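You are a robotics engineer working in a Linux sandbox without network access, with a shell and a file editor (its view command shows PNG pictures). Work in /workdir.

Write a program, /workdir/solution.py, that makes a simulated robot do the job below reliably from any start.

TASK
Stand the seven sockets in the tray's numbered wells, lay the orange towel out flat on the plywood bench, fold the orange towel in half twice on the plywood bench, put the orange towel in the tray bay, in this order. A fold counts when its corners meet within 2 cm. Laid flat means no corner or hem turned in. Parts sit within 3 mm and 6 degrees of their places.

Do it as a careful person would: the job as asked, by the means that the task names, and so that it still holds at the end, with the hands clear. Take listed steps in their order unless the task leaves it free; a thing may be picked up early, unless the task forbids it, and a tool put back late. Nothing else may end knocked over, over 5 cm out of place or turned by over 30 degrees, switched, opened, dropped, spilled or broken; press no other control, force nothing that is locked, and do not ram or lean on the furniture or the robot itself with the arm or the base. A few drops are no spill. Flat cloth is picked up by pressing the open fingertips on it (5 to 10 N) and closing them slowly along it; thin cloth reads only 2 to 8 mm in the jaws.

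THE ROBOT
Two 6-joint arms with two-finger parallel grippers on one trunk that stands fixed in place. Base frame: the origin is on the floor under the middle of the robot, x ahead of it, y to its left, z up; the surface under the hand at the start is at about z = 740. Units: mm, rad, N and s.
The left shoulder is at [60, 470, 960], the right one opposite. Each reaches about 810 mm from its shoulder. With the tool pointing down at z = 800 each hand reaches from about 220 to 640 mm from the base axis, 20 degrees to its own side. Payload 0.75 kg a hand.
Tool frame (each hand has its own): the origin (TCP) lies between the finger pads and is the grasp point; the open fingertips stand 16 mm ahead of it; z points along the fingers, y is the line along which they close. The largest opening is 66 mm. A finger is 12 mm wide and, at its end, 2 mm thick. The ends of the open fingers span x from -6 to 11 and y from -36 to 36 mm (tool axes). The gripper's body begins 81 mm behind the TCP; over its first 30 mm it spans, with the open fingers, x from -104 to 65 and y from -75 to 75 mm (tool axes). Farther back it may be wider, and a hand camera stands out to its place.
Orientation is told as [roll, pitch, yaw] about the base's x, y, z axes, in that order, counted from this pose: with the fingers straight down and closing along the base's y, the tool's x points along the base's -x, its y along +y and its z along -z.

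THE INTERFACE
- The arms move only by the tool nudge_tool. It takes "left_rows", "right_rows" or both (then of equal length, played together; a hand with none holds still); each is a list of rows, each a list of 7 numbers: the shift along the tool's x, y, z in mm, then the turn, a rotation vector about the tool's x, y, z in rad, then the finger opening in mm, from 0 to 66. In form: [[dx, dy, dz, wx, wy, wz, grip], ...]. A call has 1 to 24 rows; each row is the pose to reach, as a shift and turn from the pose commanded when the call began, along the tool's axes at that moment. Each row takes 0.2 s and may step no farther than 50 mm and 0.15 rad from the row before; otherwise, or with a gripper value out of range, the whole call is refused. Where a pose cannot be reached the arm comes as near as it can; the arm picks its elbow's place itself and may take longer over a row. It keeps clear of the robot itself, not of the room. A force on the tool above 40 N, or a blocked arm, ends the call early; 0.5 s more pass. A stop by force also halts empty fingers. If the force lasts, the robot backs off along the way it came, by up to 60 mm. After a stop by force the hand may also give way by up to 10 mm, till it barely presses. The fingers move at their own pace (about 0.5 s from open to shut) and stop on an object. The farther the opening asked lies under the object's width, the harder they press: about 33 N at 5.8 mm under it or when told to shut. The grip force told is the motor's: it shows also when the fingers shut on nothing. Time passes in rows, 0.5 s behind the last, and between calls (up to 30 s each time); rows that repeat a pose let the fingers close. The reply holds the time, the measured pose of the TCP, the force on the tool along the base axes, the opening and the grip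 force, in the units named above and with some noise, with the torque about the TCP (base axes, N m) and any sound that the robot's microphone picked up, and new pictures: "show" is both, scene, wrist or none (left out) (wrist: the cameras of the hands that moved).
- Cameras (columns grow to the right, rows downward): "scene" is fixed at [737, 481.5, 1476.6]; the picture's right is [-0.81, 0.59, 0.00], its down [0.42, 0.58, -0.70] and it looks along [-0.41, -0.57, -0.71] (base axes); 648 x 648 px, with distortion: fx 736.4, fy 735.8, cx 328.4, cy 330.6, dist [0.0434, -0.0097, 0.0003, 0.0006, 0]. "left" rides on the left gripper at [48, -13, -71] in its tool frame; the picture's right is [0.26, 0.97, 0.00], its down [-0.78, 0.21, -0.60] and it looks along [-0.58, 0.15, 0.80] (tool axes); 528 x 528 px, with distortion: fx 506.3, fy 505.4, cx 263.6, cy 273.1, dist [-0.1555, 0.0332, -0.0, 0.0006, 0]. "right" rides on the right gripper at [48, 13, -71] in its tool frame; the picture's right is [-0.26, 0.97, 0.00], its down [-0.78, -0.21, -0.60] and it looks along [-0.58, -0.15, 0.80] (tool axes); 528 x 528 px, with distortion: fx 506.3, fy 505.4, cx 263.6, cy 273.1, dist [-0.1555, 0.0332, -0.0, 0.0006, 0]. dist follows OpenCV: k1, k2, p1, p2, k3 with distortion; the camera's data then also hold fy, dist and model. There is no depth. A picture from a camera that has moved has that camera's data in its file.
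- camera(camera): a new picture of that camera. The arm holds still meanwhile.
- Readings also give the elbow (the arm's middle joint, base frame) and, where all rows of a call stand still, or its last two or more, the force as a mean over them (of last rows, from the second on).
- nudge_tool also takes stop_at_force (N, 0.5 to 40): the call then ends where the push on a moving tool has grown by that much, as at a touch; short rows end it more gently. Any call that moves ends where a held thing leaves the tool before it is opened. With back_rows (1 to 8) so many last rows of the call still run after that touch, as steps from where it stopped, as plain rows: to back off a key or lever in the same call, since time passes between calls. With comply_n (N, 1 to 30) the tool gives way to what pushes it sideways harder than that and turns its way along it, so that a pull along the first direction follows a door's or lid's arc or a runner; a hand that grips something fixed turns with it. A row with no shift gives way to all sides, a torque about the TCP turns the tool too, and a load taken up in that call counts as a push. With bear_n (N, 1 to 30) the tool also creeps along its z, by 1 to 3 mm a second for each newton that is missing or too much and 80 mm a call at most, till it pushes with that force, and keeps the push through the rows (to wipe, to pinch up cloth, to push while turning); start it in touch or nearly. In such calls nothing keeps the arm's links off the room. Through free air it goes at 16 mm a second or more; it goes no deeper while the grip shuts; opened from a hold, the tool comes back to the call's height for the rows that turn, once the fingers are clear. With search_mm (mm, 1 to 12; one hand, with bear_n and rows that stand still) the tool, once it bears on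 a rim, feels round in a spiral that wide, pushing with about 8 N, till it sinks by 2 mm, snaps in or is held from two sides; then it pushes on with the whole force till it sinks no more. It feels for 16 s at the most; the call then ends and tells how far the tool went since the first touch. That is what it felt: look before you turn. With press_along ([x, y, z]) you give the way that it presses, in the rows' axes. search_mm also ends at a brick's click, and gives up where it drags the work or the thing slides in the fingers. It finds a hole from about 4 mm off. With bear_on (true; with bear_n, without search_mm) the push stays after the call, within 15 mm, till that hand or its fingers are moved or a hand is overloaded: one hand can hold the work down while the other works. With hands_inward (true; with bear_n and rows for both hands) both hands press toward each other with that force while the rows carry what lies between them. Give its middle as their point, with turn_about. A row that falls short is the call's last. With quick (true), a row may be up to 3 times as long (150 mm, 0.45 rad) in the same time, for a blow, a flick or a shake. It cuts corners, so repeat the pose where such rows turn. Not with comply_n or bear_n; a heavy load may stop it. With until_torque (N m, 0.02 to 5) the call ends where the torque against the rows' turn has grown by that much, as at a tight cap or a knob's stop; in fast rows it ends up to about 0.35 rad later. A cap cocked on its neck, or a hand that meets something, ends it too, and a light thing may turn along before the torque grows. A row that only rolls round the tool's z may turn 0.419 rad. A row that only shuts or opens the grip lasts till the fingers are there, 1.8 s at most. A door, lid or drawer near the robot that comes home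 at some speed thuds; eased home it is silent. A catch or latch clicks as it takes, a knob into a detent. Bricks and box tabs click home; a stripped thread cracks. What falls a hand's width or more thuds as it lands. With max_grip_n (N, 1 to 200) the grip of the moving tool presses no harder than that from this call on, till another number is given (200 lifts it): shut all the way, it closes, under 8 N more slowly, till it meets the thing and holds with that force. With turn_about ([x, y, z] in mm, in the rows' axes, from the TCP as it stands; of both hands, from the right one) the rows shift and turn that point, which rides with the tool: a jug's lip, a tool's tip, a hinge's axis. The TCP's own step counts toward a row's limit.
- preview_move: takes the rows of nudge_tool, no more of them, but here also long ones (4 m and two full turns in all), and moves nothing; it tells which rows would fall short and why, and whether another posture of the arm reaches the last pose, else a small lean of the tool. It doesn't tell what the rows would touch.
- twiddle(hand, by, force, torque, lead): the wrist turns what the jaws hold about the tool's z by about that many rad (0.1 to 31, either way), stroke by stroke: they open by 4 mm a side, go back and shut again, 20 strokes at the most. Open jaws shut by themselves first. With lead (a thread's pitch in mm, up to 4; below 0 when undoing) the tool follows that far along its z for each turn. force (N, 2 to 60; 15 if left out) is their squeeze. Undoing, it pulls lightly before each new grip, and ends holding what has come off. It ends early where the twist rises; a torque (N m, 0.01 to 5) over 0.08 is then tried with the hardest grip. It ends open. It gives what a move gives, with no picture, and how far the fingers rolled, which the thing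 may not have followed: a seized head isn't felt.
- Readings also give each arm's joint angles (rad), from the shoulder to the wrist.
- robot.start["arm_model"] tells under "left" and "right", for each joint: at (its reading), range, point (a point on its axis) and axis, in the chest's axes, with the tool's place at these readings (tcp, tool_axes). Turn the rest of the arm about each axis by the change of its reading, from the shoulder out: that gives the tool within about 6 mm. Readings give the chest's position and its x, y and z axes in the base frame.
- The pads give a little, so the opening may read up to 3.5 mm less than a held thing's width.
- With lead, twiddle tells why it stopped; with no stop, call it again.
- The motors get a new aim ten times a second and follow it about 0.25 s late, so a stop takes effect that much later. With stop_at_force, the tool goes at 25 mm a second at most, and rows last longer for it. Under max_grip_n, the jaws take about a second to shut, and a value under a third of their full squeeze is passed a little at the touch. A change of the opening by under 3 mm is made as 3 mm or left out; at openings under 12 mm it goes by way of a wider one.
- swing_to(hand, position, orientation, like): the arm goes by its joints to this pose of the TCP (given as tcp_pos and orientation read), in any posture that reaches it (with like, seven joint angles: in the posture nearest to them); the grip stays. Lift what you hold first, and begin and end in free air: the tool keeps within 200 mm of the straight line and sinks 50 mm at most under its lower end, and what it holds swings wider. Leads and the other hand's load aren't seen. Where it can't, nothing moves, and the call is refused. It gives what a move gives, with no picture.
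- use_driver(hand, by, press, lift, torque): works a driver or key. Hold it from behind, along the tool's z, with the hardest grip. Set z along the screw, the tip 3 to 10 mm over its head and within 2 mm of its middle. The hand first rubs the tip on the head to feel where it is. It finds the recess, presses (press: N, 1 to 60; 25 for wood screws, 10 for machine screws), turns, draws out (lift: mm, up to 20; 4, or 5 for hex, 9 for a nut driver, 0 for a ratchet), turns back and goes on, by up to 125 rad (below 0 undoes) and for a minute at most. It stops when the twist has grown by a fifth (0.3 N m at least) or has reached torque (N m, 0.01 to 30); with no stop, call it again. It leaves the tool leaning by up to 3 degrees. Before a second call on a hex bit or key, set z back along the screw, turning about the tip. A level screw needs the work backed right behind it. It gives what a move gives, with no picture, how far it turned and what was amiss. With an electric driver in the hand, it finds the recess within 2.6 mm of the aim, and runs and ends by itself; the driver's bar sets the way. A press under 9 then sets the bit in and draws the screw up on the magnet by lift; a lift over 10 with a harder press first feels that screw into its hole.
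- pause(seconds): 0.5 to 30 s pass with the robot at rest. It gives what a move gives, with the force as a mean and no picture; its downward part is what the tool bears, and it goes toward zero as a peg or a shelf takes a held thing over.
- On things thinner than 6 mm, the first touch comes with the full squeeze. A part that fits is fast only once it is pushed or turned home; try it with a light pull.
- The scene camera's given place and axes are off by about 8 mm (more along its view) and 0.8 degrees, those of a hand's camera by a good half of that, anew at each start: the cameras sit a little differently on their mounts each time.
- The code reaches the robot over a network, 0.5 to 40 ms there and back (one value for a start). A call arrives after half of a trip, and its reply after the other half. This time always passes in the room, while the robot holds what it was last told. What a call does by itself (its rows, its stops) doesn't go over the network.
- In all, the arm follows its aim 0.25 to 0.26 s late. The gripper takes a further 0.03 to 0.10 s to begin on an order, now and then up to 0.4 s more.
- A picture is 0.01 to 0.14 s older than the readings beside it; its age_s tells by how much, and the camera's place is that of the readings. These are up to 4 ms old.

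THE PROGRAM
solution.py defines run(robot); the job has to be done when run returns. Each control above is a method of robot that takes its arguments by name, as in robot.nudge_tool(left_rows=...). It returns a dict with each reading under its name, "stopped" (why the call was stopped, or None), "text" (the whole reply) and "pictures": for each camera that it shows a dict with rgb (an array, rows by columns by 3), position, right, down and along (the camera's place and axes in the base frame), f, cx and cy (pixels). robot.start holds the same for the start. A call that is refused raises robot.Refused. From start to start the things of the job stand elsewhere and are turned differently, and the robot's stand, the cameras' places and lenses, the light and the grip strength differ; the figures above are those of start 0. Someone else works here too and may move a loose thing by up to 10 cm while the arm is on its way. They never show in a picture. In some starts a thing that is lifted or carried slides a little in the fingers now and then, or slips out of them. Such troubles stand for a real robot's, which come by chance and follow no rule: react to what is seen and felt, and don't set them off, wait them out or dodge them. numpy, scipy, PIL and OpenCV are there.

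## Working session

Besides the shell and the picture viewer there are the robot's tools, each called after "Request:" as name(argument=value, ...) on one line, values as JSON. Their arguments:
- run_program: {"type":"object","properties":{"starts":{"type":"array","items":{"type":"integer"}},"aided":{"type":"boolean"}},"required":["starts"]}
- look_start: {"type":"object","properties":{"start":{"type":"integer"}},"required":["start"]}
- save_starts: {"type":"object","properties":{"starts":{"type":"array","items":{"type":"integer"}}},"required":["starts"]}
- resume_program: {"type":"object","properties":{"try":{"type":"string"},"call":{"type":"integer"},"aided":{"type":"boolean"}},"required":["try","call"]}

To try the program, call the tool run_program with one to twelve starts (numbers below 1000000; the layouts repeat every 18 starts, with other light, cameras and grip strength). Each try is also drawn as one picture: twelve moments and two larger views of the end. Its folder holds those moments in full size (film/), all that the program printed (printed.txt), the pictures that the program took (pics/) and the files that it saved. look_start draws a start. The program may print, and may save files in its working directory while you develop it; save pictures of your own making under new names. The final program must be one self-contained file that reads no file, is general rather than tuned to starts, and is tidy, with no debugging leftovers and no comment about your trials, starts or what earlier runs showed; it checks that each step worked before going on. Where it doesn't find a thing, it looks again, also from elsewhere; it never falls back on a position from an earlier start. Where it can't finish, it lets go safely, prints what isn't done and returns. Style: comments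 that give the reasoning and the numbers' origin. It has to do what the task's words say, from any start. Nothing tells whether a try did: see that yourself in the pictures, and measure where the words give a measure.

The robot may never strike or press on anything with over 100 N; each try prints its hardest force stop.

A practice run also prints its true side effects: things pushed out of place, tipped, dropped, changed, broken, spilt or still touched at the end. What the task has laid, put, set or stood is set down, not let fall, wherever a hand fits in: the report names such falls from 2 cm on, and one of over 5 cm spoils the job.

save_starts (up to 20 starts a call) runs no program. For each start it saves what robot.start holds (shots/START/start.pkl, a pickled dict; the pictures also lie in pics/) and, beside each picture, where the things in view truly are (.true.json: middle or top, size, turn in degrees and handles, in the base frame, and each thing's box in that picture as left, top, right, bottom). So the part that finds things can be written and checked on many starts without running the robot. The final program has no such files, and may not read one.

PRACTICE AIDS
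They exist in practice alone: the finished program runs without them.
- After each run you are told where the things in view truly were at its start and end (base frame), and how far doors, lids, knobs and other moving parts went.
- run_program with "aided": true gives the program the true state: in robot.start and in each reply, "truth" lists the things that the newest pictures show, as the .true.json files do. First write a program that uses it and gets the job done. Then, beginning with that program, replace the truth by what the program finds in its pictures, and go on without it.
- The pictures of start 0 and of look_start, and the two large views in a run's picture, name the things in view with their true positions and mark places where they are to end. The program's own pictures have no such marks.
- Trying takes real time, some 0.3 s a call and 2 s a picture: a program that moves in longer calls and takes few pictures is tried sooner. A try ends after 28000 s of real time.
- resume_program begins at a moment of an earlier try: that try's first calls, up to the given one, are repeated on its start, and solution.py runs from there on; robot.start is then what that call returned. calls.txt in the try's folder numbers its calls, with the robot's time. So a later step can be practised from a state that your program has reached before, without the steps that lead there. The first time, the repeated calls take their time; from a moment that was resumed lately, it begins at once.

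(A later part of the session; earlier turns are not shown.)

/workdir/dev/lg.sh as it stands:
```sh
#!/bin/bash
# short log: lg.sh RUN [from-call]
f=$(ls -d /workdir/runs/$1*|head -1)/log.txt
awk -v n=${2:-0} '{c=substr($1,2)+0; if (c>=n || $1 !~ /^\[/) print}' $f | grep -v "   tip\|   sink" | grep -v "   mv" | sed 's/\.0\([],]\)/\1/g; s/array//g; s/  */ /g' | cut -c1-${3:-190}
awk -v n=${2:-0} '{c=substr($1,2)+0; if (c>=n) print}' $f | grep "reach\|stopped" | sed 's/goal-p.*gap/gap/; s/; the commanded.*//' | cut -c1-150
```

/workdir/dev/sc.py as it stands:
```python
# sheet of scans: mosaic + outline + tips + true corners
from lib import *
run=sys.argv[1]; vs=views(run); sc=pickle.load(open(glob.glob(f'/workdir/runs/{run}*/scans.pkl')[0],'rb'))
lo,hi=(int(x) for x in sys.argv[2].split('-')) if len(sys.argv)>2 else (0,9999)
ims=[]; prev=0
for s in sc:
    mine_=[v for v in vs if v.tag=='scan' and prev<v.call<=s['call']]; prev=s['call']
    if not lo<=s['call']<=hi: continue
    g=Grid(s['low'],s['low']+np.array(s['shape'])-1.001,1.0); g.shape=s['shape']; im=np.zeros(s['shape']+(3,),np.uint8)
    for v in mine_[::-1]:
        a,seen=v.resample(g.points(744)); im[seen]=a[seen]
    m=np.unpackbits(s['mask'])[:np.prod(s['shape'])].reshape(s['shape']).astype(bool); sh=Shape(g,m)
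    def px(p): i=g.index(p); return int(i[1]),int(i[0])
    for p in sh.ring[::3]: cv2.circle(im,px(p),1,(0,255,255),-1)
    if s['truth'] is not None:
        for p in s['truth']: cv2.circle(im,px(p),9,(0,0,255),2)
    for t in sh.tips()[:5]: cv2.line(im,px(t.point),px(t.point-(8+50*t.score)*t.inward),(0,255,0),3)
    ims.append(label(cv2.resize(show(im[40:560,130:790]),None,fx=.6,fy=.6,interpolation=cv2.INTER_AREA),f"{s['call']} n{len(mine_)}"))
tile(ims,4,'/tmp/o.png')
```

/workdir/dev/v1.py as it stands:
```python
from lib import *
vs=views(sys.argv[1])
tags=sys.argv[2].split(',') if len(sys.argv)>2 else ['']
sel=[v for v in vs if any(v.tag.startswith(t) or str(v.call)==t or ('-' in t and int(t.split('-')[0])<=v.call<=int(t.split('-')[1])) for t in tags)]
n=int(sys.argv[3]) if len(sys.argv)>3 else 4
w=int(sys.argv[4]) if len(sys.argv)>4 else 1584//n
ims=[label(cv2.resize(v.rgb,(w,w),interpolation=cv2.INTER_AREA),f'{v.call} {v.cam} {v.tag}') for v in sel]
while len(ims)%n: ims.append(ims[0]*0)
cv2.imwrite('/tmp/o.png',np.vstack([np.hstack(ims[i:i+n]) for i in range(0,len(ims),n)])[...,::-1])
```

Request:
resume_program(try="018_start7", call=313, aided=true)

```text
start 7: the program ran to its end; ended at 664 s after 84 calls; force stops 1, the hardest at 53 N; side effects: none; picture: runs/021_start7/film.png
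truly, at the start (base frame, mm): eleven millimetre socket middle [296.0, -11.0, 758.0], turned 20.0 degrees; thirteen millimetre socket middle [345.0, -321.0, 759.0], turned 14.0 degrees; fifteen millimetre socket middle [342.0, 53.0, 760.0], turned 80.0 degrees; seventeen millimetre socket middle [289.0, 154.0, 760.0], turned -101.0 degrees; nineteen millimetre socket middle [296.0, 104.0, 761.0], turned 170.0 degrees; twenty-two millimetre socket middle [310.0, -58.0, 762.0], turned -64.0 degrees; twenty-four millimetre socket middle [311.0, -169.0, 762.0], turned 144.0 degrees; orange towel middle [505.0, -298.0, 760.0], its own corners [[544.0, -317.0, 743.0], [581.0, -206.0, 743.0], [344.0, -308.0, 743.0], [519.0, -434.0, 743.0]], 27% lying open; plywood bench top [600.0, -140.0, 740.0], turned 90.0 degrees; tray bay top [527.0, 23.0, 748.0], turned -90.0 degrees; call-out tray middle [502.0, 23.0, 760.0], turned -90.0 degrees; red tape gun middle [459.0, 269.0, 769.0], turned 2.0 degrees
truly, at the end (base frame, mm): eleven millimetre socket middle [403.0, 145.0, 766.0], turned 40.0 degrees; thirteen millimetre socket middle [402.0, 114.0, 767.0], turned 42.0 degrees; fifteen millimetre socket middle [305.0, 112.0, 751.0], turned 155.0 degrees; seventeen millimetre socket middle [402.0, 43.0, 768.0], turned -81.0 degrees; nineteen millimetre socket middle [403.0, 2.0, 769.0], turned -179.0 degrees; twenty-two millimetre socket middle [402.0, -42.0, 770.0], turned -68.0 degrees; twenty-four millimetre socket middle [402.0, -89.0, 770.0], turned 135.0 degrees; orange towel middle [342.0, -228.0, 745.0], its own corners [[530.0, -348.0, 743.0], [252.0, -439.0, 743.0], [268.0, -156.0, 787.0], [487.0, -168.0, 751.0]], 57% lying open; plywood bench top [600.0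, -140.0, 740.0], turned 90.0 degrees; tray bay top [528.0, 23.0, 748.0], turned -90.0 degrees; red tape gun middle [459.0, 269.0, 769.0], turned 2.0 degrees
```

Request:
run_program(starts=[0,1,2,11], aided=true)

```text
start 0: the program ran to its end; ended at 590 s after 350 calls; force stops 0; side effects: none; picture: runs/022_start0/film.png
truly, at the start (base frame, mm): eleven millimetre socket middle [329.0, 24.0, 758.0], turned -109.0 degrees; thirteen millimetre socket middle [319.0, -224.0, 759.0], turned -147.0 degrees; fifteen millimetre socket middle [295.0, 210.0, 760.0], turned -49.0 degrees; seventeen millimetre socket middle [326.0, 152.0, 760.0], turned 106.0 degrees; nineteen millimetre socket middle [317.0, 74.0, 761.0], turned 0.0 degrees; twenty-two millimetre socket middle [310.0, 261.0, 762.0], turned -85.0 degrees; twenty-four millimetre socket middle [315.0, -83.0, 762.0], turned 14.0 degrees; orange towel middle [524.0, -190.0, 761.0], its own corners [[568.0, -199.0, 743.0], [568.0, -84.0, 743.0], [385.0, -269.0, 743.0], [617.0, -289.0, 743.0]], 27% lying open; plywood bench top [600.0, -40.0, 740.0], turned 90.0 degrees; tray bay top [527.0, 123.0, 748.0], turned -90.0 degrees; call-out tray middle [502.0, 123.0, 760.0], turned -90.0 degrees; red tape gun middle [459.0, 369.0, 769.0], turned 2.0 degrees
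truly, at the end (base frame, mm): eleven millimetre socket middle [404.0, 246.0, 766.0], turned -78.0 degrees; thirteen millimetre socket middle [404.0, 216.0, 767.0], turned -135.0 degrees; fifteen millimetre socket middle [404.0, 182.0, 768.0], turned -22.0 degrees; seventeen millimetre socket middle [321.0, 114.0, 753.0], turned -17.0 degrees; nineteen millimetre socket middle [403.0, 105.0, 769.0], turned 14.0 degrees; twenty-two millimetre socket middle [403.0, 62.0, 770.0], turned -107.0 degrees; twenty-four millimetre socket middle [403.0, 15.0, 770.0], turned 29.0 degrees; orange towel middle [428.0, -241.0, 743.0], its own corners [[566.0, -456.0, 743.0], [278.0, -447.0, 750.0], [263.0, -53.0, 743.0], [550.0, -23.0, 751.0]], 94% lying open; plywood bench top [600.0, -40.0, 740.0], turned 90.0 degrees; tray bay top [529.0, 125.0, 748.0], turned -90.0 degrees; red tape gun middle [460.0, 370.0, 769.0], turned -3.0 degrees; blue t-shirt middle [476.0, -643.0, 768.0], its own corners (two of the hem, then the upper outer ends) [[391.0, -644.0, 741.0], [502.0, -606.0, 741.0], [375.0, -783.0, 748.0], [429.0, -522.0, 741.0]], the middle of its top edge [619.0, -707.0, 742.0], 21% lying open; call-out tray middle [503.0, 125.0, 760.0], turned -90.0 degrees
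truly, parts that move: brown carton right wall turns from 90 (shut) to 0 (open) degrees: 2 at the start, 2 to 2 on the way, 2 at the end; brown carton back wall turns from 90 (shut) to 0 (open) degrees: 178 at the start, 178 to 178 on the way, 178 at the end; brown carton back top flap turns from 90 (shut) to 0 (open) degrees: 0 at the start, 0 to 0 on the way, 0 at the end; brown carton right bottom flap turns from 90 (shut) to 0 (open) degrees: -0 at the start, -0 to -0 on the way, -0 at the end; brown carton back bottom flap turns from 90 (shut) to 0 (open) degrees: 0 at the start, 0 to 0 on the way, 0 at the end; brown carton right top flap turns from 90 (shut) to 0 (open) degrees: -0 at the start, -0 to -0 on the way, -0 at the end

start 1: the program ran to its end; ended at 424 s after 272 calls; force stops 1, the hardest at 40 N; side effects: none; picture: runs/022_start1/film.png
truly, at the start (base frame, mm): eleven millimetre socket middle [325.0, -152.0, 758.0], turned 41.0 degrees; thirteen millimetre socket middle [272.0, 320.0, 759.0], turned -174.0 degrees; fifteen millimetre socket middle [273.0, 426.0, 760.0], turned 55.0 degrees; seventeen millimetre socket middle [322.0, 289.0, 760.0], turned 128.0 degrees; nineteen millimetre socket middle [371.0, 16.0, 761.0], turned -147.0 degrees; twenty-two millimetre socket middle [329.0, 212.0, 762.0], turned 25.0 degrees; twenty-four millimetre socket middle [307.0, 53.0, 762.0], turned 67.0 degrees; orange towel middle [518.0, -94.0, 760.0], its own corners [[552.0, -121.0, 743.0], [616.0, -29.0, 743.0], [364.0, -40.0, 743.0], [504.0, -233.0, 749.0]], 28% lying open; plywood bench top [600.0, 60.0, 740.0], turned 90.0 degrees; tray bay top [527.0, 223.0, 748.0], turned -90.0 degrees; call-out tray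 middle [502.0, 223.0, 760.0], turned -90.0 degrees
truly, at the end (base frame, mm): eleven millimetre socket middle [401.0, 344.0, 766.0], turned 45.0 degrees; thirteen millimetre socket middle [402.0, 312.0, 767.0], turned -163.0 degrees; fifteen millimetre socket middle [403.0, 279.0, 768.0], turned 2.0 degrees; seventeen millimetre socket middle [402.0, 242.0, 768.0], turned 121.0 degrees; nineteen millimetre socket middle [402.0, 202.0, 769.0], turned -124.0 degrees; twenty-two millimetre socket middle [403.0, 159.0, 770.0], turned 19.0 degrees; twenty-four millimetre socket middle [401.0, 113.0, 770.0], turned 77.0 degrees; orange towel middle [408.0, -151.0, 743.0], its own corners [[539.0, -377.0, 743.0], [250.0, -357.0, 747.0], [269.0, 67.0, 743.0], [561.0, 59.0, 744.0]], 98% lying open; plywood bench top [600.0, 60.0, 740.0], turned 90.0 degrees; tray bay top [527.0, 223.0, 748.0], turned -90.0 degrees; red tape gun middle [459.0, 469.0, 769.0], turned 2.0 degrees; blue t-shirt middle [476.0, -543.0, 768.0], its own corners (two of the hem, then the upper outer ends) [[391.0, -544.0, 741.0], [502.0, -506.0, 741.0], [375.0, -683.0, 748.0], [429.0, -422.0, 741.0]], the middle of its top edge [619.0, -607.0, 742.0], 21% lying open; call-out tray middle [501.0, 223.0, 760.0], turned -90.0 degrees; brown carton right bottom flap middle [370.0, 640.0, 744.0], turned to -0.0 degrees (shut 90.0, open 0.0); brown carton back bottom flap middle [366.0, 675.0, 751.0], turned to 0.0 degrees (shut 90.0, open 0.0); brown carton right wall middle [455.0, 640.0, 744.0], turned to 2.0 degrees (shut 90.0, open 0.0)
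truly, parts that move: brown carton right bottom flap turns from 90 (shut) to 0 (open) degrees: -0 at the start, -0 to -0 on the way, -0 at the end; brown carton right wall turns from 90 (shut) to 0 (open) degrees: 2 at the start, 2 to 2 on the way, 2 at the end; brown carton back bottom flap turns from 90 (shut) to 0 (open) degrees: 0 at the start, 0 to 0 on the way, 0 at the end; brown carton right top flap turns from 90 (shut) to 0 (open) degrees: -0 at the start, -0 to -0 on the way, -0 at the end; brown carton back wall turns from 90 (shut) to 0 (open) degrees: 178 at the start, 178 to 178 on the way, 178 at the end

start 2: the program ran to its end; ended at 453 s after 294 calls; force stops 0; side effects: none; picture: runs/022_start2/film.png
truly, at the start (base frame, mm): eleven millimetre socket middle [325.0, -57.0, 758.0], turned 30.0 degrees; thirteen millimetre socket middle [354.0, 191.0, 759.0], turned 61.0 degrees; fifteen millimetre socket middle [308.0, 195.0, 760.0], turned 0.0 degrees; seventeen millimetre socket middle [377.0, 263.0, 760.0], turned -69.0 degrees; nineteen millimetre socket middle [338.0, 6.0, 761.0], turned 1.0 degrees; twenty-two millimetre socket middle [383.0, 71.0, 762.0], turned 100.0 degrees; twenty-four millimetre socket middle [395.0, -58.0, 762.0], turned -160.0 degrees; orange towel middle [556.0, -116.0, 761.0], its own corners [[589.0, -135.0, 743.0], [633.0, -26.0, 743.0], [396.0, -119.0, 745.0], [583.0, -251.0, 743.0]], 27% lying open; plywood bench top [650.0, 10.0, 740.0], turned 90.0 degrees; tray bay top [577.0, 173.0, 748.0], turned -90.0 degrees; call-out tray middle [552.0, 173.0, 760.0], turned -90.0 degrees; red tape gun middle [509.0, 419.0, 769.0], turned 2.0 degrees
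truly, at the end (base frame, mm): eleven millimetre socket middle [452.0, 294.0, 766.0], turned 71.0 degrees; thirteen millimetre socket middle [452.0, 264.0, 767.0], turned 43.0 degrees; fifteen millimetre socket middle [453.0, 229.0, 768.0], turned 12.0 degrees; seventeen millimetre socket middle [452.0, 191.0, 768.0], turned -75.0 degrees; nineteen millimetre socket middle [452.0, 152.0, 769.0], turned 19.0 degrees; twenty-two millimetre socket middle [452.0, 109.0, 770.0], turned 110.0 degrees; twenty-four millimetre socket middle [452.0, 63.0, 770.0], turned -147.0 degrees; orange towel middle [460.0, -212.0, 743.0], its own corners [[571.0, -441.0, 743.0], [286.0, -401.0, 746.0], [325.0, 3.0, 743.0], [615.0, -6.0, 745.0]], 94% lying open; plywood bench top [650.0, 10.0, 740.0], turned 90.0 degrees; tray bay top [577.0, 173.0, 748.0], turned -90.0 degrees; red tape gun middle [509.0, 419.0, 769.0], turned 2.0 degrees; brown carton right bottom flap middle [420.0, 590.0, 744.0], turned to -0.0 degrees (shut 90.0, open 0.0); brown carton back bottom flap middle [416.0, 625.0, 751.0], turned to 0.0 degrees (shut 90.0, open 0.0); blue t-shirt middle [526.0, -593.0, 768.0], its own corners (two of the hem, then the upper outer ends) [[441.0, -594.0, 741.0], [552.0, -556.0, 741.0], [425.0, -733.0, 748.0], [479.0, -472.0, 741.0]], the middle of its top edge [669.0, -657.0, 742.0], 21% lying open; brown carton back wall middle [505.0, 625.0, 751.0], turned to 178.0 degrees (shut 90.0, open 0.0); call-out tray middle [552.0, 173.0, 760.0], turned -90.0 degrees
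truly, parts that move: brown carton right bottom flap turns from 90 (shut) to 0 (open) degrees: -0 at the start, -0 to -0 on the way, -0 at the end; brown carton back bottom flap turns from 90 (shut) to 0 (open) degrees: 0 at the start, 0 to 0 on the way, 0 at the end; brown carton back wall turns from 90 (shut) to 0 (open) degrees: 178 at the start, 178 to 178 on the way, 178 at the end; brown carton right top flap turns from 90 (shut) to 0 (open) degrees: -0 at the start, -0 to -0 on the way, -0 at the end; brown carton right wall turns from 90 (shut) to 0 (open) degrees: 2 at the start, 2 to 2 on the way, 2 at the end

start 11: the program ran to its end; ended at 433 s after 272 calls; force stops 0; side effects: none; picture: runs/022_start11/film.png
truly, at the start (base frame, mm): eleven millimetre socket middle [373.0, 64.0, 758.0], turned -134.0 degrees; thirteen millimetre socket middle [321.0, -17.0, 759.0], turned 43.0 degrees; fifteen millimetre socket middle [348.0, 115.0, 760.0], turned 88.0 degrees; seventeen millimetre socket middle [387.0, 107.0, 760.0], turned 180.0 degrees; nineteen millimetre socket middle [349.0, 161.0, 761.0], turned 49.0 degrees; twenty-two millimetre socket middle [382.0, 5.0, 762.0], turned 97.0 degrees; twenty-four millimetre socket middle [386.0, -213.0, 762.0], turned 0.0 degrees; orange towel middle [527.0, -201.0, 762.0], its own corners [[557.0, -231.0, 743.0], [619.0, -133.0, 743.0], [378.0, -192.0, 744.0], [561.0, -327.0, 743.0]], 25% lying open; plywood bench top [650.0, -40.0, 740.0], turned 90.0 degrees; tray bay top [577.0, 123.0, 748.0], turned -90.0 degrees; call-out tray middle [552.0, 123.0, 760.0], turned -90.0 degrees; red tape gun middle [509.0, 369.0, 769.0], turned 2.0 degrees
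truly, at the end (base frame, mm): eleven millimetre socket middle [453.0, 244.0, 766.0], turned -120.0 degrees; thirteen millimetre socket middle [452.0, 214.0, 767.0], turned 75.0 degrees; fifteen millimetre socket middle [453.0, 179.0, 768.0], turned 81.0 degrees; seventeen millimetre socket middle [452.0, 142.0, 768.0], turned 166.0 degrees; nineteen millimetre socket middle [452.0, 102.0, 769.0], turned 55.0 degrees; twenty-two millimetre socket middle [452.0, 59.0, 770.0], turned 106.0 degrees; twenty-four millimetre socket middle [452.0, 11.0, 770.0], turned -15.0 degrees; orange towel middle [439.0, -235.0, 745.0], its own corners [[610.0, -434.0, 743.0], [314.0, -453.0, 749.0], [348.0, -50.0, 743.0], [524.0, -25.0, 769.0]], 89% lying open; plywood bench top [650.0, -40.0, 740.0], turned 90.0 degrees; tray bay top [577.0, 123.0, 748.0], turned -90.0 degrees; red tape gun middle [509.0, 369.0, 769.0], turned 2.0 degrees; brown carton right bottom flap middle [420.0, 540.0, 744.0], turned to -0.0 degrees (shut 90.0, open 0.0); brown carton back bottom flap middle [416.0, 575.0, 751.0], turned to 0.0 degrees (shut 90.0, open 0.0); blue t-shirt middle [526.0, -643.0, 768.0], its own corners (two of the hem, then the upper outer ends) [[441.0, -644.0, 741.0], [552.0, -606.0, 741.0], [425.0, -783.0, 748.0], [479.0, -522.0, 741.0]], the middle of its top edge [669.0, -707.0, 742.0], 21% lying open; call-out tray middle [552.0, 123.0, 760.0], turned -90.0 degrees
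truly, parts that move: brown carton right bottom flap turns from 90 (shut) to 0 (open) degrees: -0 at the start, -0 to -0 on the way, -0 at the end; brown carton back bottom flap turns from 90 (shut) to 0 (open) degrees: 0 at the start, 0 to 0 on the way, 0 at the end; brown carton right wall turns from 90 (shut) to 0 (open) degrees: 2 at the start, 2 to 2 on the way, 2 at the end; brown carton back wall turns from 90 (shut) to 0 (open) degrees: 178 at the start, 178 to 178 on the way, 178 at the end; brown carton back top flap turns from 90 (shut) to 0 (open) degrees: 0 at the start, 0 to 0 on the way, 0 at the end
```

```bash
cd /workdir; dev/lg.sh 021 246 200 | grep -v "^ \|flaws"| head -50; for s in 0 1 2 11; do echo == $s; grep -h "SOCKETS\|STUCK\|CHECKP\|SCAN\|flaws\|PAIR\|real time\|GAP" runs/022_start$s/log.txt | sed 's/\.0\([],]\)/\1/g; s/  */ /g; s/miss.*lean/lean/; s/\[\[.*\]\]//' | cut -c1-150; done; stat -c '%w %y %n' runs/021_start7/log.txt runs/022_start*/log.txt; cd dev; python3 v1.py 021 tell,pull,experiment 6
```

```text
[313 524s] restored 011_start7
[320 530s] TOWEL touch [[273, 447, 3], [236, 432, 220], [227, 19, 213], [300, 16, 3]] open 0.22 top 970.00 tips [[245, 38, 211], [252, 422, 205]] [3.7, 3.7]
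[322 533s] TOWEL over [[197, 441, 3], [-35, 441, 64], [-30, 24, 74], [183, 3, 3]] open 0.74 top 821.00 tips [[-19, 38, 54], [-17, 430, 51]] [4.1, 3.7]
[328 540s] TOWEL released [[204, 442, 3], [-20, 469, -82], [35, 194, 15], [159, 8, 3]] open 0.69 top 772.00 tips [[91, -535, 257], [38, 472, 58]] [66, 30.3]
[336 550s] SCAN area 0.63 open 0.69 top 772.00 [[456, -566, 743], [232, -592, 658], [288, -317, 755], [412, -132, 743]] [241.1 296.7 223.9 436.3]
[336 550s] CHECKPOINT over 336
[337 550s] TOWEL before 3 [[204, 442, 3], [-20, 469, -82], [35, 194, 15], [159, 8, 3]] open 0.69 top 772.00 tips [[91, -535, 257], [145, 38, 348]] [66, 65.6]
[343 570s] pinch right miss [ 0.1 -1. -2.1] tip [ 404.5 -153.2 742.2] lean 0.00 force [-1.3 1.2 6.1] GAP 4.40
[348 576s] pulled True None
[349 576s] TOWEL before 0 [[151, 429, 3], [-19, 299, -110], [138, 116, 8], [352, 46, 9]] open 0.80 top 769.00 tips [[91, -534, 257], [327, 49, 53]] [66, 29.9]
[355 595s] pinch right miss [-0.9 0.2 -0.4] tip [ 397.1 -529.5 740.7] lean 0.00 force [-1.3 0. 6.9] GAP 6.10
[360 606s] pulled True None
[366 613s] SCAN area 0.86 open 0.85 top 769.00 [[607, -546, 743], [328, -567, 745], [427, -284, 748], [593, -135, 749]] [279.9 300.4 223.1 411.3]
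[367 613s] TOWEL before 1 [[355, 422, 3], [76, 444, 5], [174, 160, 8], [340, 11, 9]] open 0.85 top 769.00 tips [[91, -534, 257], [59, 256, 353]] [66, 65.6]
[373 628s] pinch right miss [ 0.5 -0.4 -0.2] tip [ 346.1 -553.5 740.8] lean 0.00 force [-1. 1.7 7. ] GAP 4.10
[378 633s] pulled True None
[379 633s] TOWEL before 2 [[327, 446, 3], [39, 455, 3], [171, 170, 8], [327, 9, 9]] open 0.88 top 770.00 tips [[91, -534, 257], [46, 429, 70]] [66, 30.3]
[384 646s] pinch right miss [-0.3 -0.3 -0.5] tip [ 442.4 -307. 742.1] lean 0.00 force [-0.4 -0.1 6. ] GAP 4.10
[389 653s] pulled True None
[390 653s] TOWEL end [[278, 226, 3], [0, 317, 3], [16, 34, 47], [235, 46, 11]] open 0.57 top 788.00 tips [[91, -534, 257], [51, 39, 63]] [66, 29.9]
[396 660s] SCAN area 0.55 open 0.57 top 788.00 [[531, -350, 743], [252, -440, 743], [269, -157, 787], [488, -170, 751]] [292.5 286.8 222.3 185.2]
[397 664s] CHECKPOINT flat 397
[397 664s] real time 215.02
[321 533s]    mv l tip [ 234.5 -160.8  793.6] gap 4.10  ["right hand out of reach, approached as far as the arm can: row 13 (row 13: the arm would mee
[321 533s]    mv r tip [ 234.7 -553.7  791.1] gap 3.70  ["right hand out of reach, approached as far as the arm can: row 13 (row 13: the arm would mee
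[329 542s]    mv r tip [ 403.3 -560.7  756.4] gap 62.60 stopped in row 7 (right hand): the force on the tool passed its limit at 53 N (the readings ar
== 0
[275 408s] STUCK sockets not in their wells: [17]
[276 411s] CHECKPOINT sockets 276
[278 411s] SOCKETS 11:0.6/0 13:1.4/0 15:1.6/0 17:89.4/90 19:1.8/0 22:2.0/0 24:1.7/0 [503, 125, 760] -90.00
[282 418s] SCAN area 0.26 open 0.27 top 808.00  [115. 260.2 232.9 102.5]
[282 418s] flaws 185.18
[288 438s] pinch right lean 0.00 force [0.5 0.2 5.5] GAP 4.50
[299 459s] SCAN area 0.58 open 0.58 top 774.00  [169.5 341.8 225.4 274.4]
[299 459s] flaws 96.52
[299 459s] PAIR 0.18 [281.8 -31.5 740. ] [ 608.1 -409. 740. ]
[304 473s] pinch left lean 0.00 force [ 2.2 -2.4 5.2] GAP 3.10
[310 491s] pinch right lean 0.00 force [2. 0.7 7.4] GAP 4.40
[323 515s] SCAN area 0.58 open 0.59 top 767.00  [293.6 433.3 286.5 433.1]
[323 515s] flaws 137.02
[323 515s] PAIR 0.70 [288.2 -25.8 740. ] [ 519.7 -390.8 740. ]
[328 530s] pinch left lean 0.00 force [ 3.8 -2.5 5.4] GAP 3.10
[334 549s] pinch right lean 0.00 force [-1.7 -2.1 6.2] GAP 3.90
[342 575s] STUCK the towel does not lie flat
[349 585s] SCAN area 0.93 open 0.94 top 759.00  [288.2 394.3 288.7 433.4]
[350 590s] CHECKPOINT spread 350
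[350 590s] real time 775.71
== 1
[200 243s] CHECKPOINT sockets 200
[202 243s] SOCKETS 11:1.2/0 13:0.6/0 15:1.2/0 17:0.5/0 19:0.5/0 22:1.3/0 24:1.7/0 [501, 223, 760] -90.00
[206 249s] SCAN area 0.28 open 0.28 top 805.00  [112.1 252.2 238.5 122. ]
[206 249s] flaws 184.83
[213 276s] pinch right lean 0.00 force [-2.2 -3.7 5.5] GAP 4.20
[222 296s] SCAN area 0.40 open 0.42 top 771.00  [200.7 333.5 281. 249.7]
[222 296s] flaws 131.21
[222 296s] PAIR 0.18 [284.5 81.6 740. ] [ 615.1 -340.2 740. ]
[227 312s] pinch left lean 0.00 force [-2.8 3.1 6.6] GAP 2.70
[232 328s] pinch right lean 0.00 force [-1.4 0.2 6.1] GAP 8.70
[245 357s] SCAN area 0.58 open 0.59 top 767.00  [287.7 434. 292. 430. ]
[245 357s] flaws 139.08
[245 357s] PAIR 0.79 [296.2 72.1 740. ] [ 520.7 -300.7 740. ]
[250 368s] pinch left lean 0.00 force [-1.5 1.4 6.2] GAP 3.00
[255 381s] pinch right lean 0.00 force [-2.2 -0.9 6.2] GAP 3.80
[263 404s] STUCK the towel does not lie flat
[270 417s] SCAN area 0.99 open 0.98 top 750.00  [289.7 424.4 292.1 436.6]
[272 424s] CHECKPOINT spread 272
[272 424s] real time 578.77
== 2
[214 268s] CHECKPOINT sockets 214
[216 268s] SOCKETS 11:1.2/0 13:1.8/0 15:0.7/0 17:1.1/0 19:1.1/0 22:1.3/0 24:1.7/0 [552, 173, 760] -90.00
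[220 274s] SCAN area 0.27 open 0.27 top 810.00  [117.5 254.6 228.9 116.2]
[220 274s] flaws 189.19
[226 289s] pinch right lean 0.00 force [-3. -2.8 7.1] GAP 4.10
[237 316s] SCAN area 0.45 open 0.46 top 773.00  [198.8 309.2 186. 329.6]
[237 316s] flaws 123.64
[237 316s] PAIR 0.18 [361.9 37.3 740. ] [ 640.3 -380.5 740. ]
[242 328s] pinch left lean 0.00 force [-2.7 4. 5.2] GAP 3.60
[248 345s] pinch right lean 0.00 force [-2.9 -0.7 7.5] GAP 3.20
[265 379s] SCAN area 0.60 open 0.62 top 761.00  [293.7 432.5 289.6 395.5]
[265 379s] flaws 160.61
[265 379s] PAIR 0.82 [342.2 34.4 740. ] [ 579.4 -327.1 740. ]
[270 395s] pinch left lean 0.00 force [-0.7 0.3 6.7] GAP 5.30
[276 419s] pinch right lean 0.00 force [2. 1.1 7.2] GAP 3.70
[284 436s] STUCK the towel does not lie flat
[293 449s] SCAN area 0.93 open 0.94 top 751.00  [287.8 405.9 290.1 437.2]
[294 453s] CHECKPOINT spread 294
[294 453s] real time 602.31
== 11
[205 256s] CHECKPOINT sockets 205
[207 256s] SOCKETS 11:0.6/0 13:1.8/0 15:0.7/0 17:1.1/0 19:1.1/0 22:1.3/0 24:1.3/0 [552, 123, 760] -90.00
[209 259s] SCAN area 0.27 open 0.26 top 801.00  [116. 257.1 234.1 96.1]
[209 259s] flaws 183.09
[214 295s] pinch right lean 0.00 force [-0.2 -0.4 7.2] GAP 4.00
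[223 314s] SCAN area 0.37 open 0.38 top 782.00  [174.4 346.4 255.2 221.8]
[223 314s] flaws 134.46
[223 314s] PAIR 0.17 [337.2 -26.6 740. ] [ 579.9 -431.4 740. ]
[228 327s] pinch left lean 0.04 force [-1. 1.7 7.4] GAP 3.30
[234 344s] pinch right lean 0.00 force [0.2 0.1 5.5] GAP 3.70
[247 372s] SCAN area 0.44 open 0.45 top 770.00  [281.6 419.8 273.5 264.8]
[247 372s] flaws 188.01
[247 372s] PAIR 0.71 [350.1 -32.2 740. ] [ 561.8 -394.9 740. ]
[252 389s] pinch left lean 0.08 force [-3.1 7.1 5.6] GAP 3.50
[258 405s] pinch right lean 0.00 force [-3.6 0. 7.4] GAP 3.40
[266 421s] STUCK the towel does not lie flat
[271 428s] SCAN area 0.85 open 0.89 top 778.00  [296.7 404.5 179.7 418.8]
[272 433s] CHECKPOINT spread 272
[272 433s] real time 602.68
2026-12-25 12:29:19.798457421 +0000 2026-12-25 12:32:55.606466523 +0000 runs/021_start7/log.txt
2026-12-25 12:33:47.998468733 +0000 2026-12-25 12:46:43.750501453 +0000 runs/022_start0/log.txt
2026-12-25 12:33:50.782468851 +0000 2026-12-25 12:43:29.586493264 +0000 runs/022_start1/log.txt
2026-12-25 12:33:50.714468848 +0000 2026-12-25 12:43:53.450494270 +0000 runs/022_start11/log.txt
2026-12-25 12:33:51.982468901 +0000 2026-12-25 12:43:54.342494308 +0000 runs/022_start2/log.txt
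```

View /tmp/o.png

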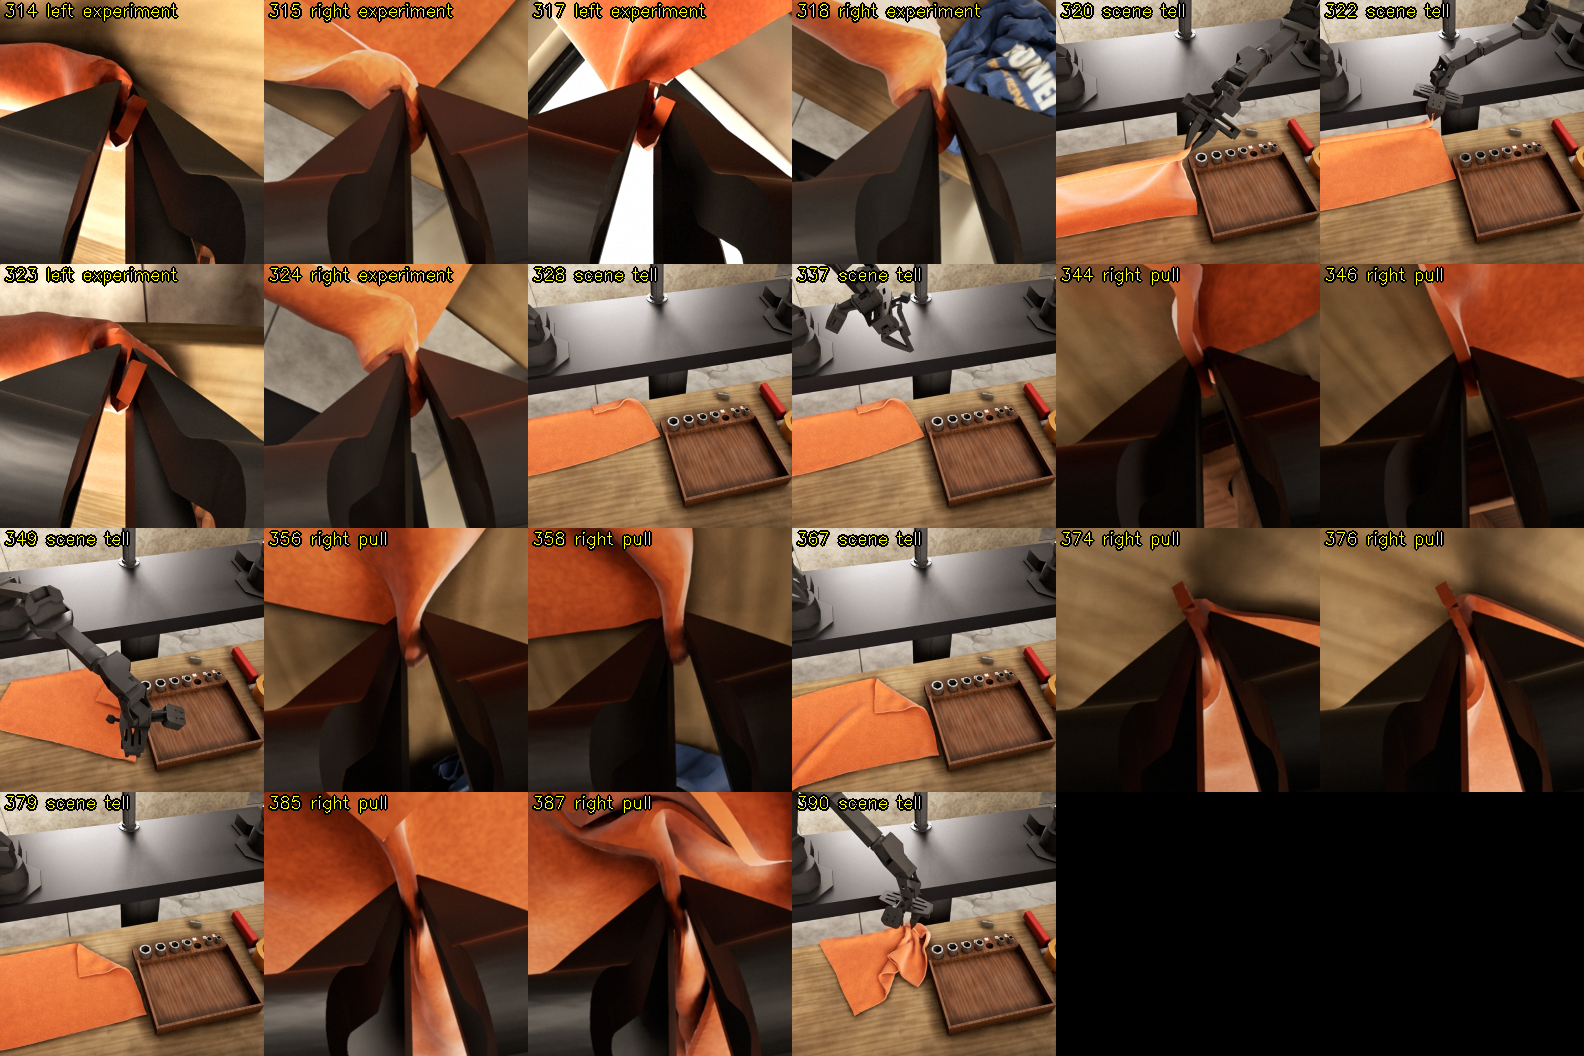

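```bash
cd /workdir/dev && for s in 0 1 2 11; do python3 sc.py 022_start$s; cp /tmp/o.png /tmp/o$s.png; done; python3 -c "
import cv2,numpy as np
cv2.imwrite('/tmp/o.png',np.vstack([cv2.imread(f'/tmp/o{s}.png') for s in (0,1,2,11)]))"; grep -h "\[32[1-9] " ../runs/021_start7/log.txt | sed 's/  */ /g' | cut -c1-420
```

```text
[321 533s] mv l tip [ 234.5 -160.8 793.6] goal-p [-16.1 4.8 -3.4] rot [2.7 0.8 0.7] F [-0.7 -9.7 -0.4] gap 4.10 ["right hand out of reach, approached as far as the arm can: row 13 (row 13: the arm would meet the robot's body; short by 4.0 mm and 0.052 rad)"]
[321 533s] mv r tip [ 234.7 -553.7 791.1] goal-p [-92.1 39. -17.2] rot [-41.7 -75.6 0.4] F [4.5 8.1 2.1] gap 3.70 ["right hand out of reach, approached as far as the arm can: row 13 (row 13: the arm would meet the robot's body; short by 4.0 mm and 0.052 rad)"]
[322 533s] TOWEL over [[197, 441, 3], [-35, 441, 64], [-30, 24, 74], [183, 3, 3]] open 0.74 top 821.00 tips [[-19, 38, 54], [-17, 430, 51]] [4.1, 3.7]
[325 535s] mv l tip [ 250.9 -148.1 787.4] goal-p [-32.5 -7.2 2.7] rot [ 0.6 0.5 -1.5] F [-2.1 6.1 0. ] gap 30.30 
[325 535s] mv r tip [ 232.9 -561.6 792. ] goal-p [-90.2 46.7 -18.1] rot [-41.5 -74.7 1.3] F [ 0.6 -0.8 -1.7] gap 30.30 
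[326 537s] mv l tip [ 249.8 -146.4 843.6] goal-p [-31.5 -8.6 16.4] rot [-0.5 0.1 -1.5] F [-1.6 1. -0.3] gap 30.30 
[326 537s] mv r tip [ 289.2 -595.2 797.8] goal-p [-146.6 80.1 46.2] rot [-41.3 -74.9 1.8] F [-1.3 -0.6 -0.3] gap 30.30 
[327 540s] mv l tip [345.9 411.3 997.1] goal-p [-12.3 -12.5 17.4] rot [ 1.5 -0.6 -1.5] F [ 0.2 0.8 -0.7] gap 66.00 
[328 540s] TOWEL released [[204, 442, 3], [-20, 469, -82], [35, 194, 15], [159, 8, 3]] open 0.69 top 772.00 tips [[91, -535, 257], [38, 472, 58]] [66.0, 30.3]
[329 542s] mv r tip [ 403.3 -560.7 756.4] goal-p [ 12.9 194. 334.6] rot [ -0.1 -50.1 8. ] F [ 2. -1. 0.2] gap 62.60 stopped in row 7 (right hand): the force on the tool passed its limit at 53 N (the readings are from after the stop); the commanded pose is now the measured one ['stops so far: 1, the hardest at 53 N', 'stopped in row 7 (right hand): the force on the tool passed its limit at 53 N (the readings are from 
```

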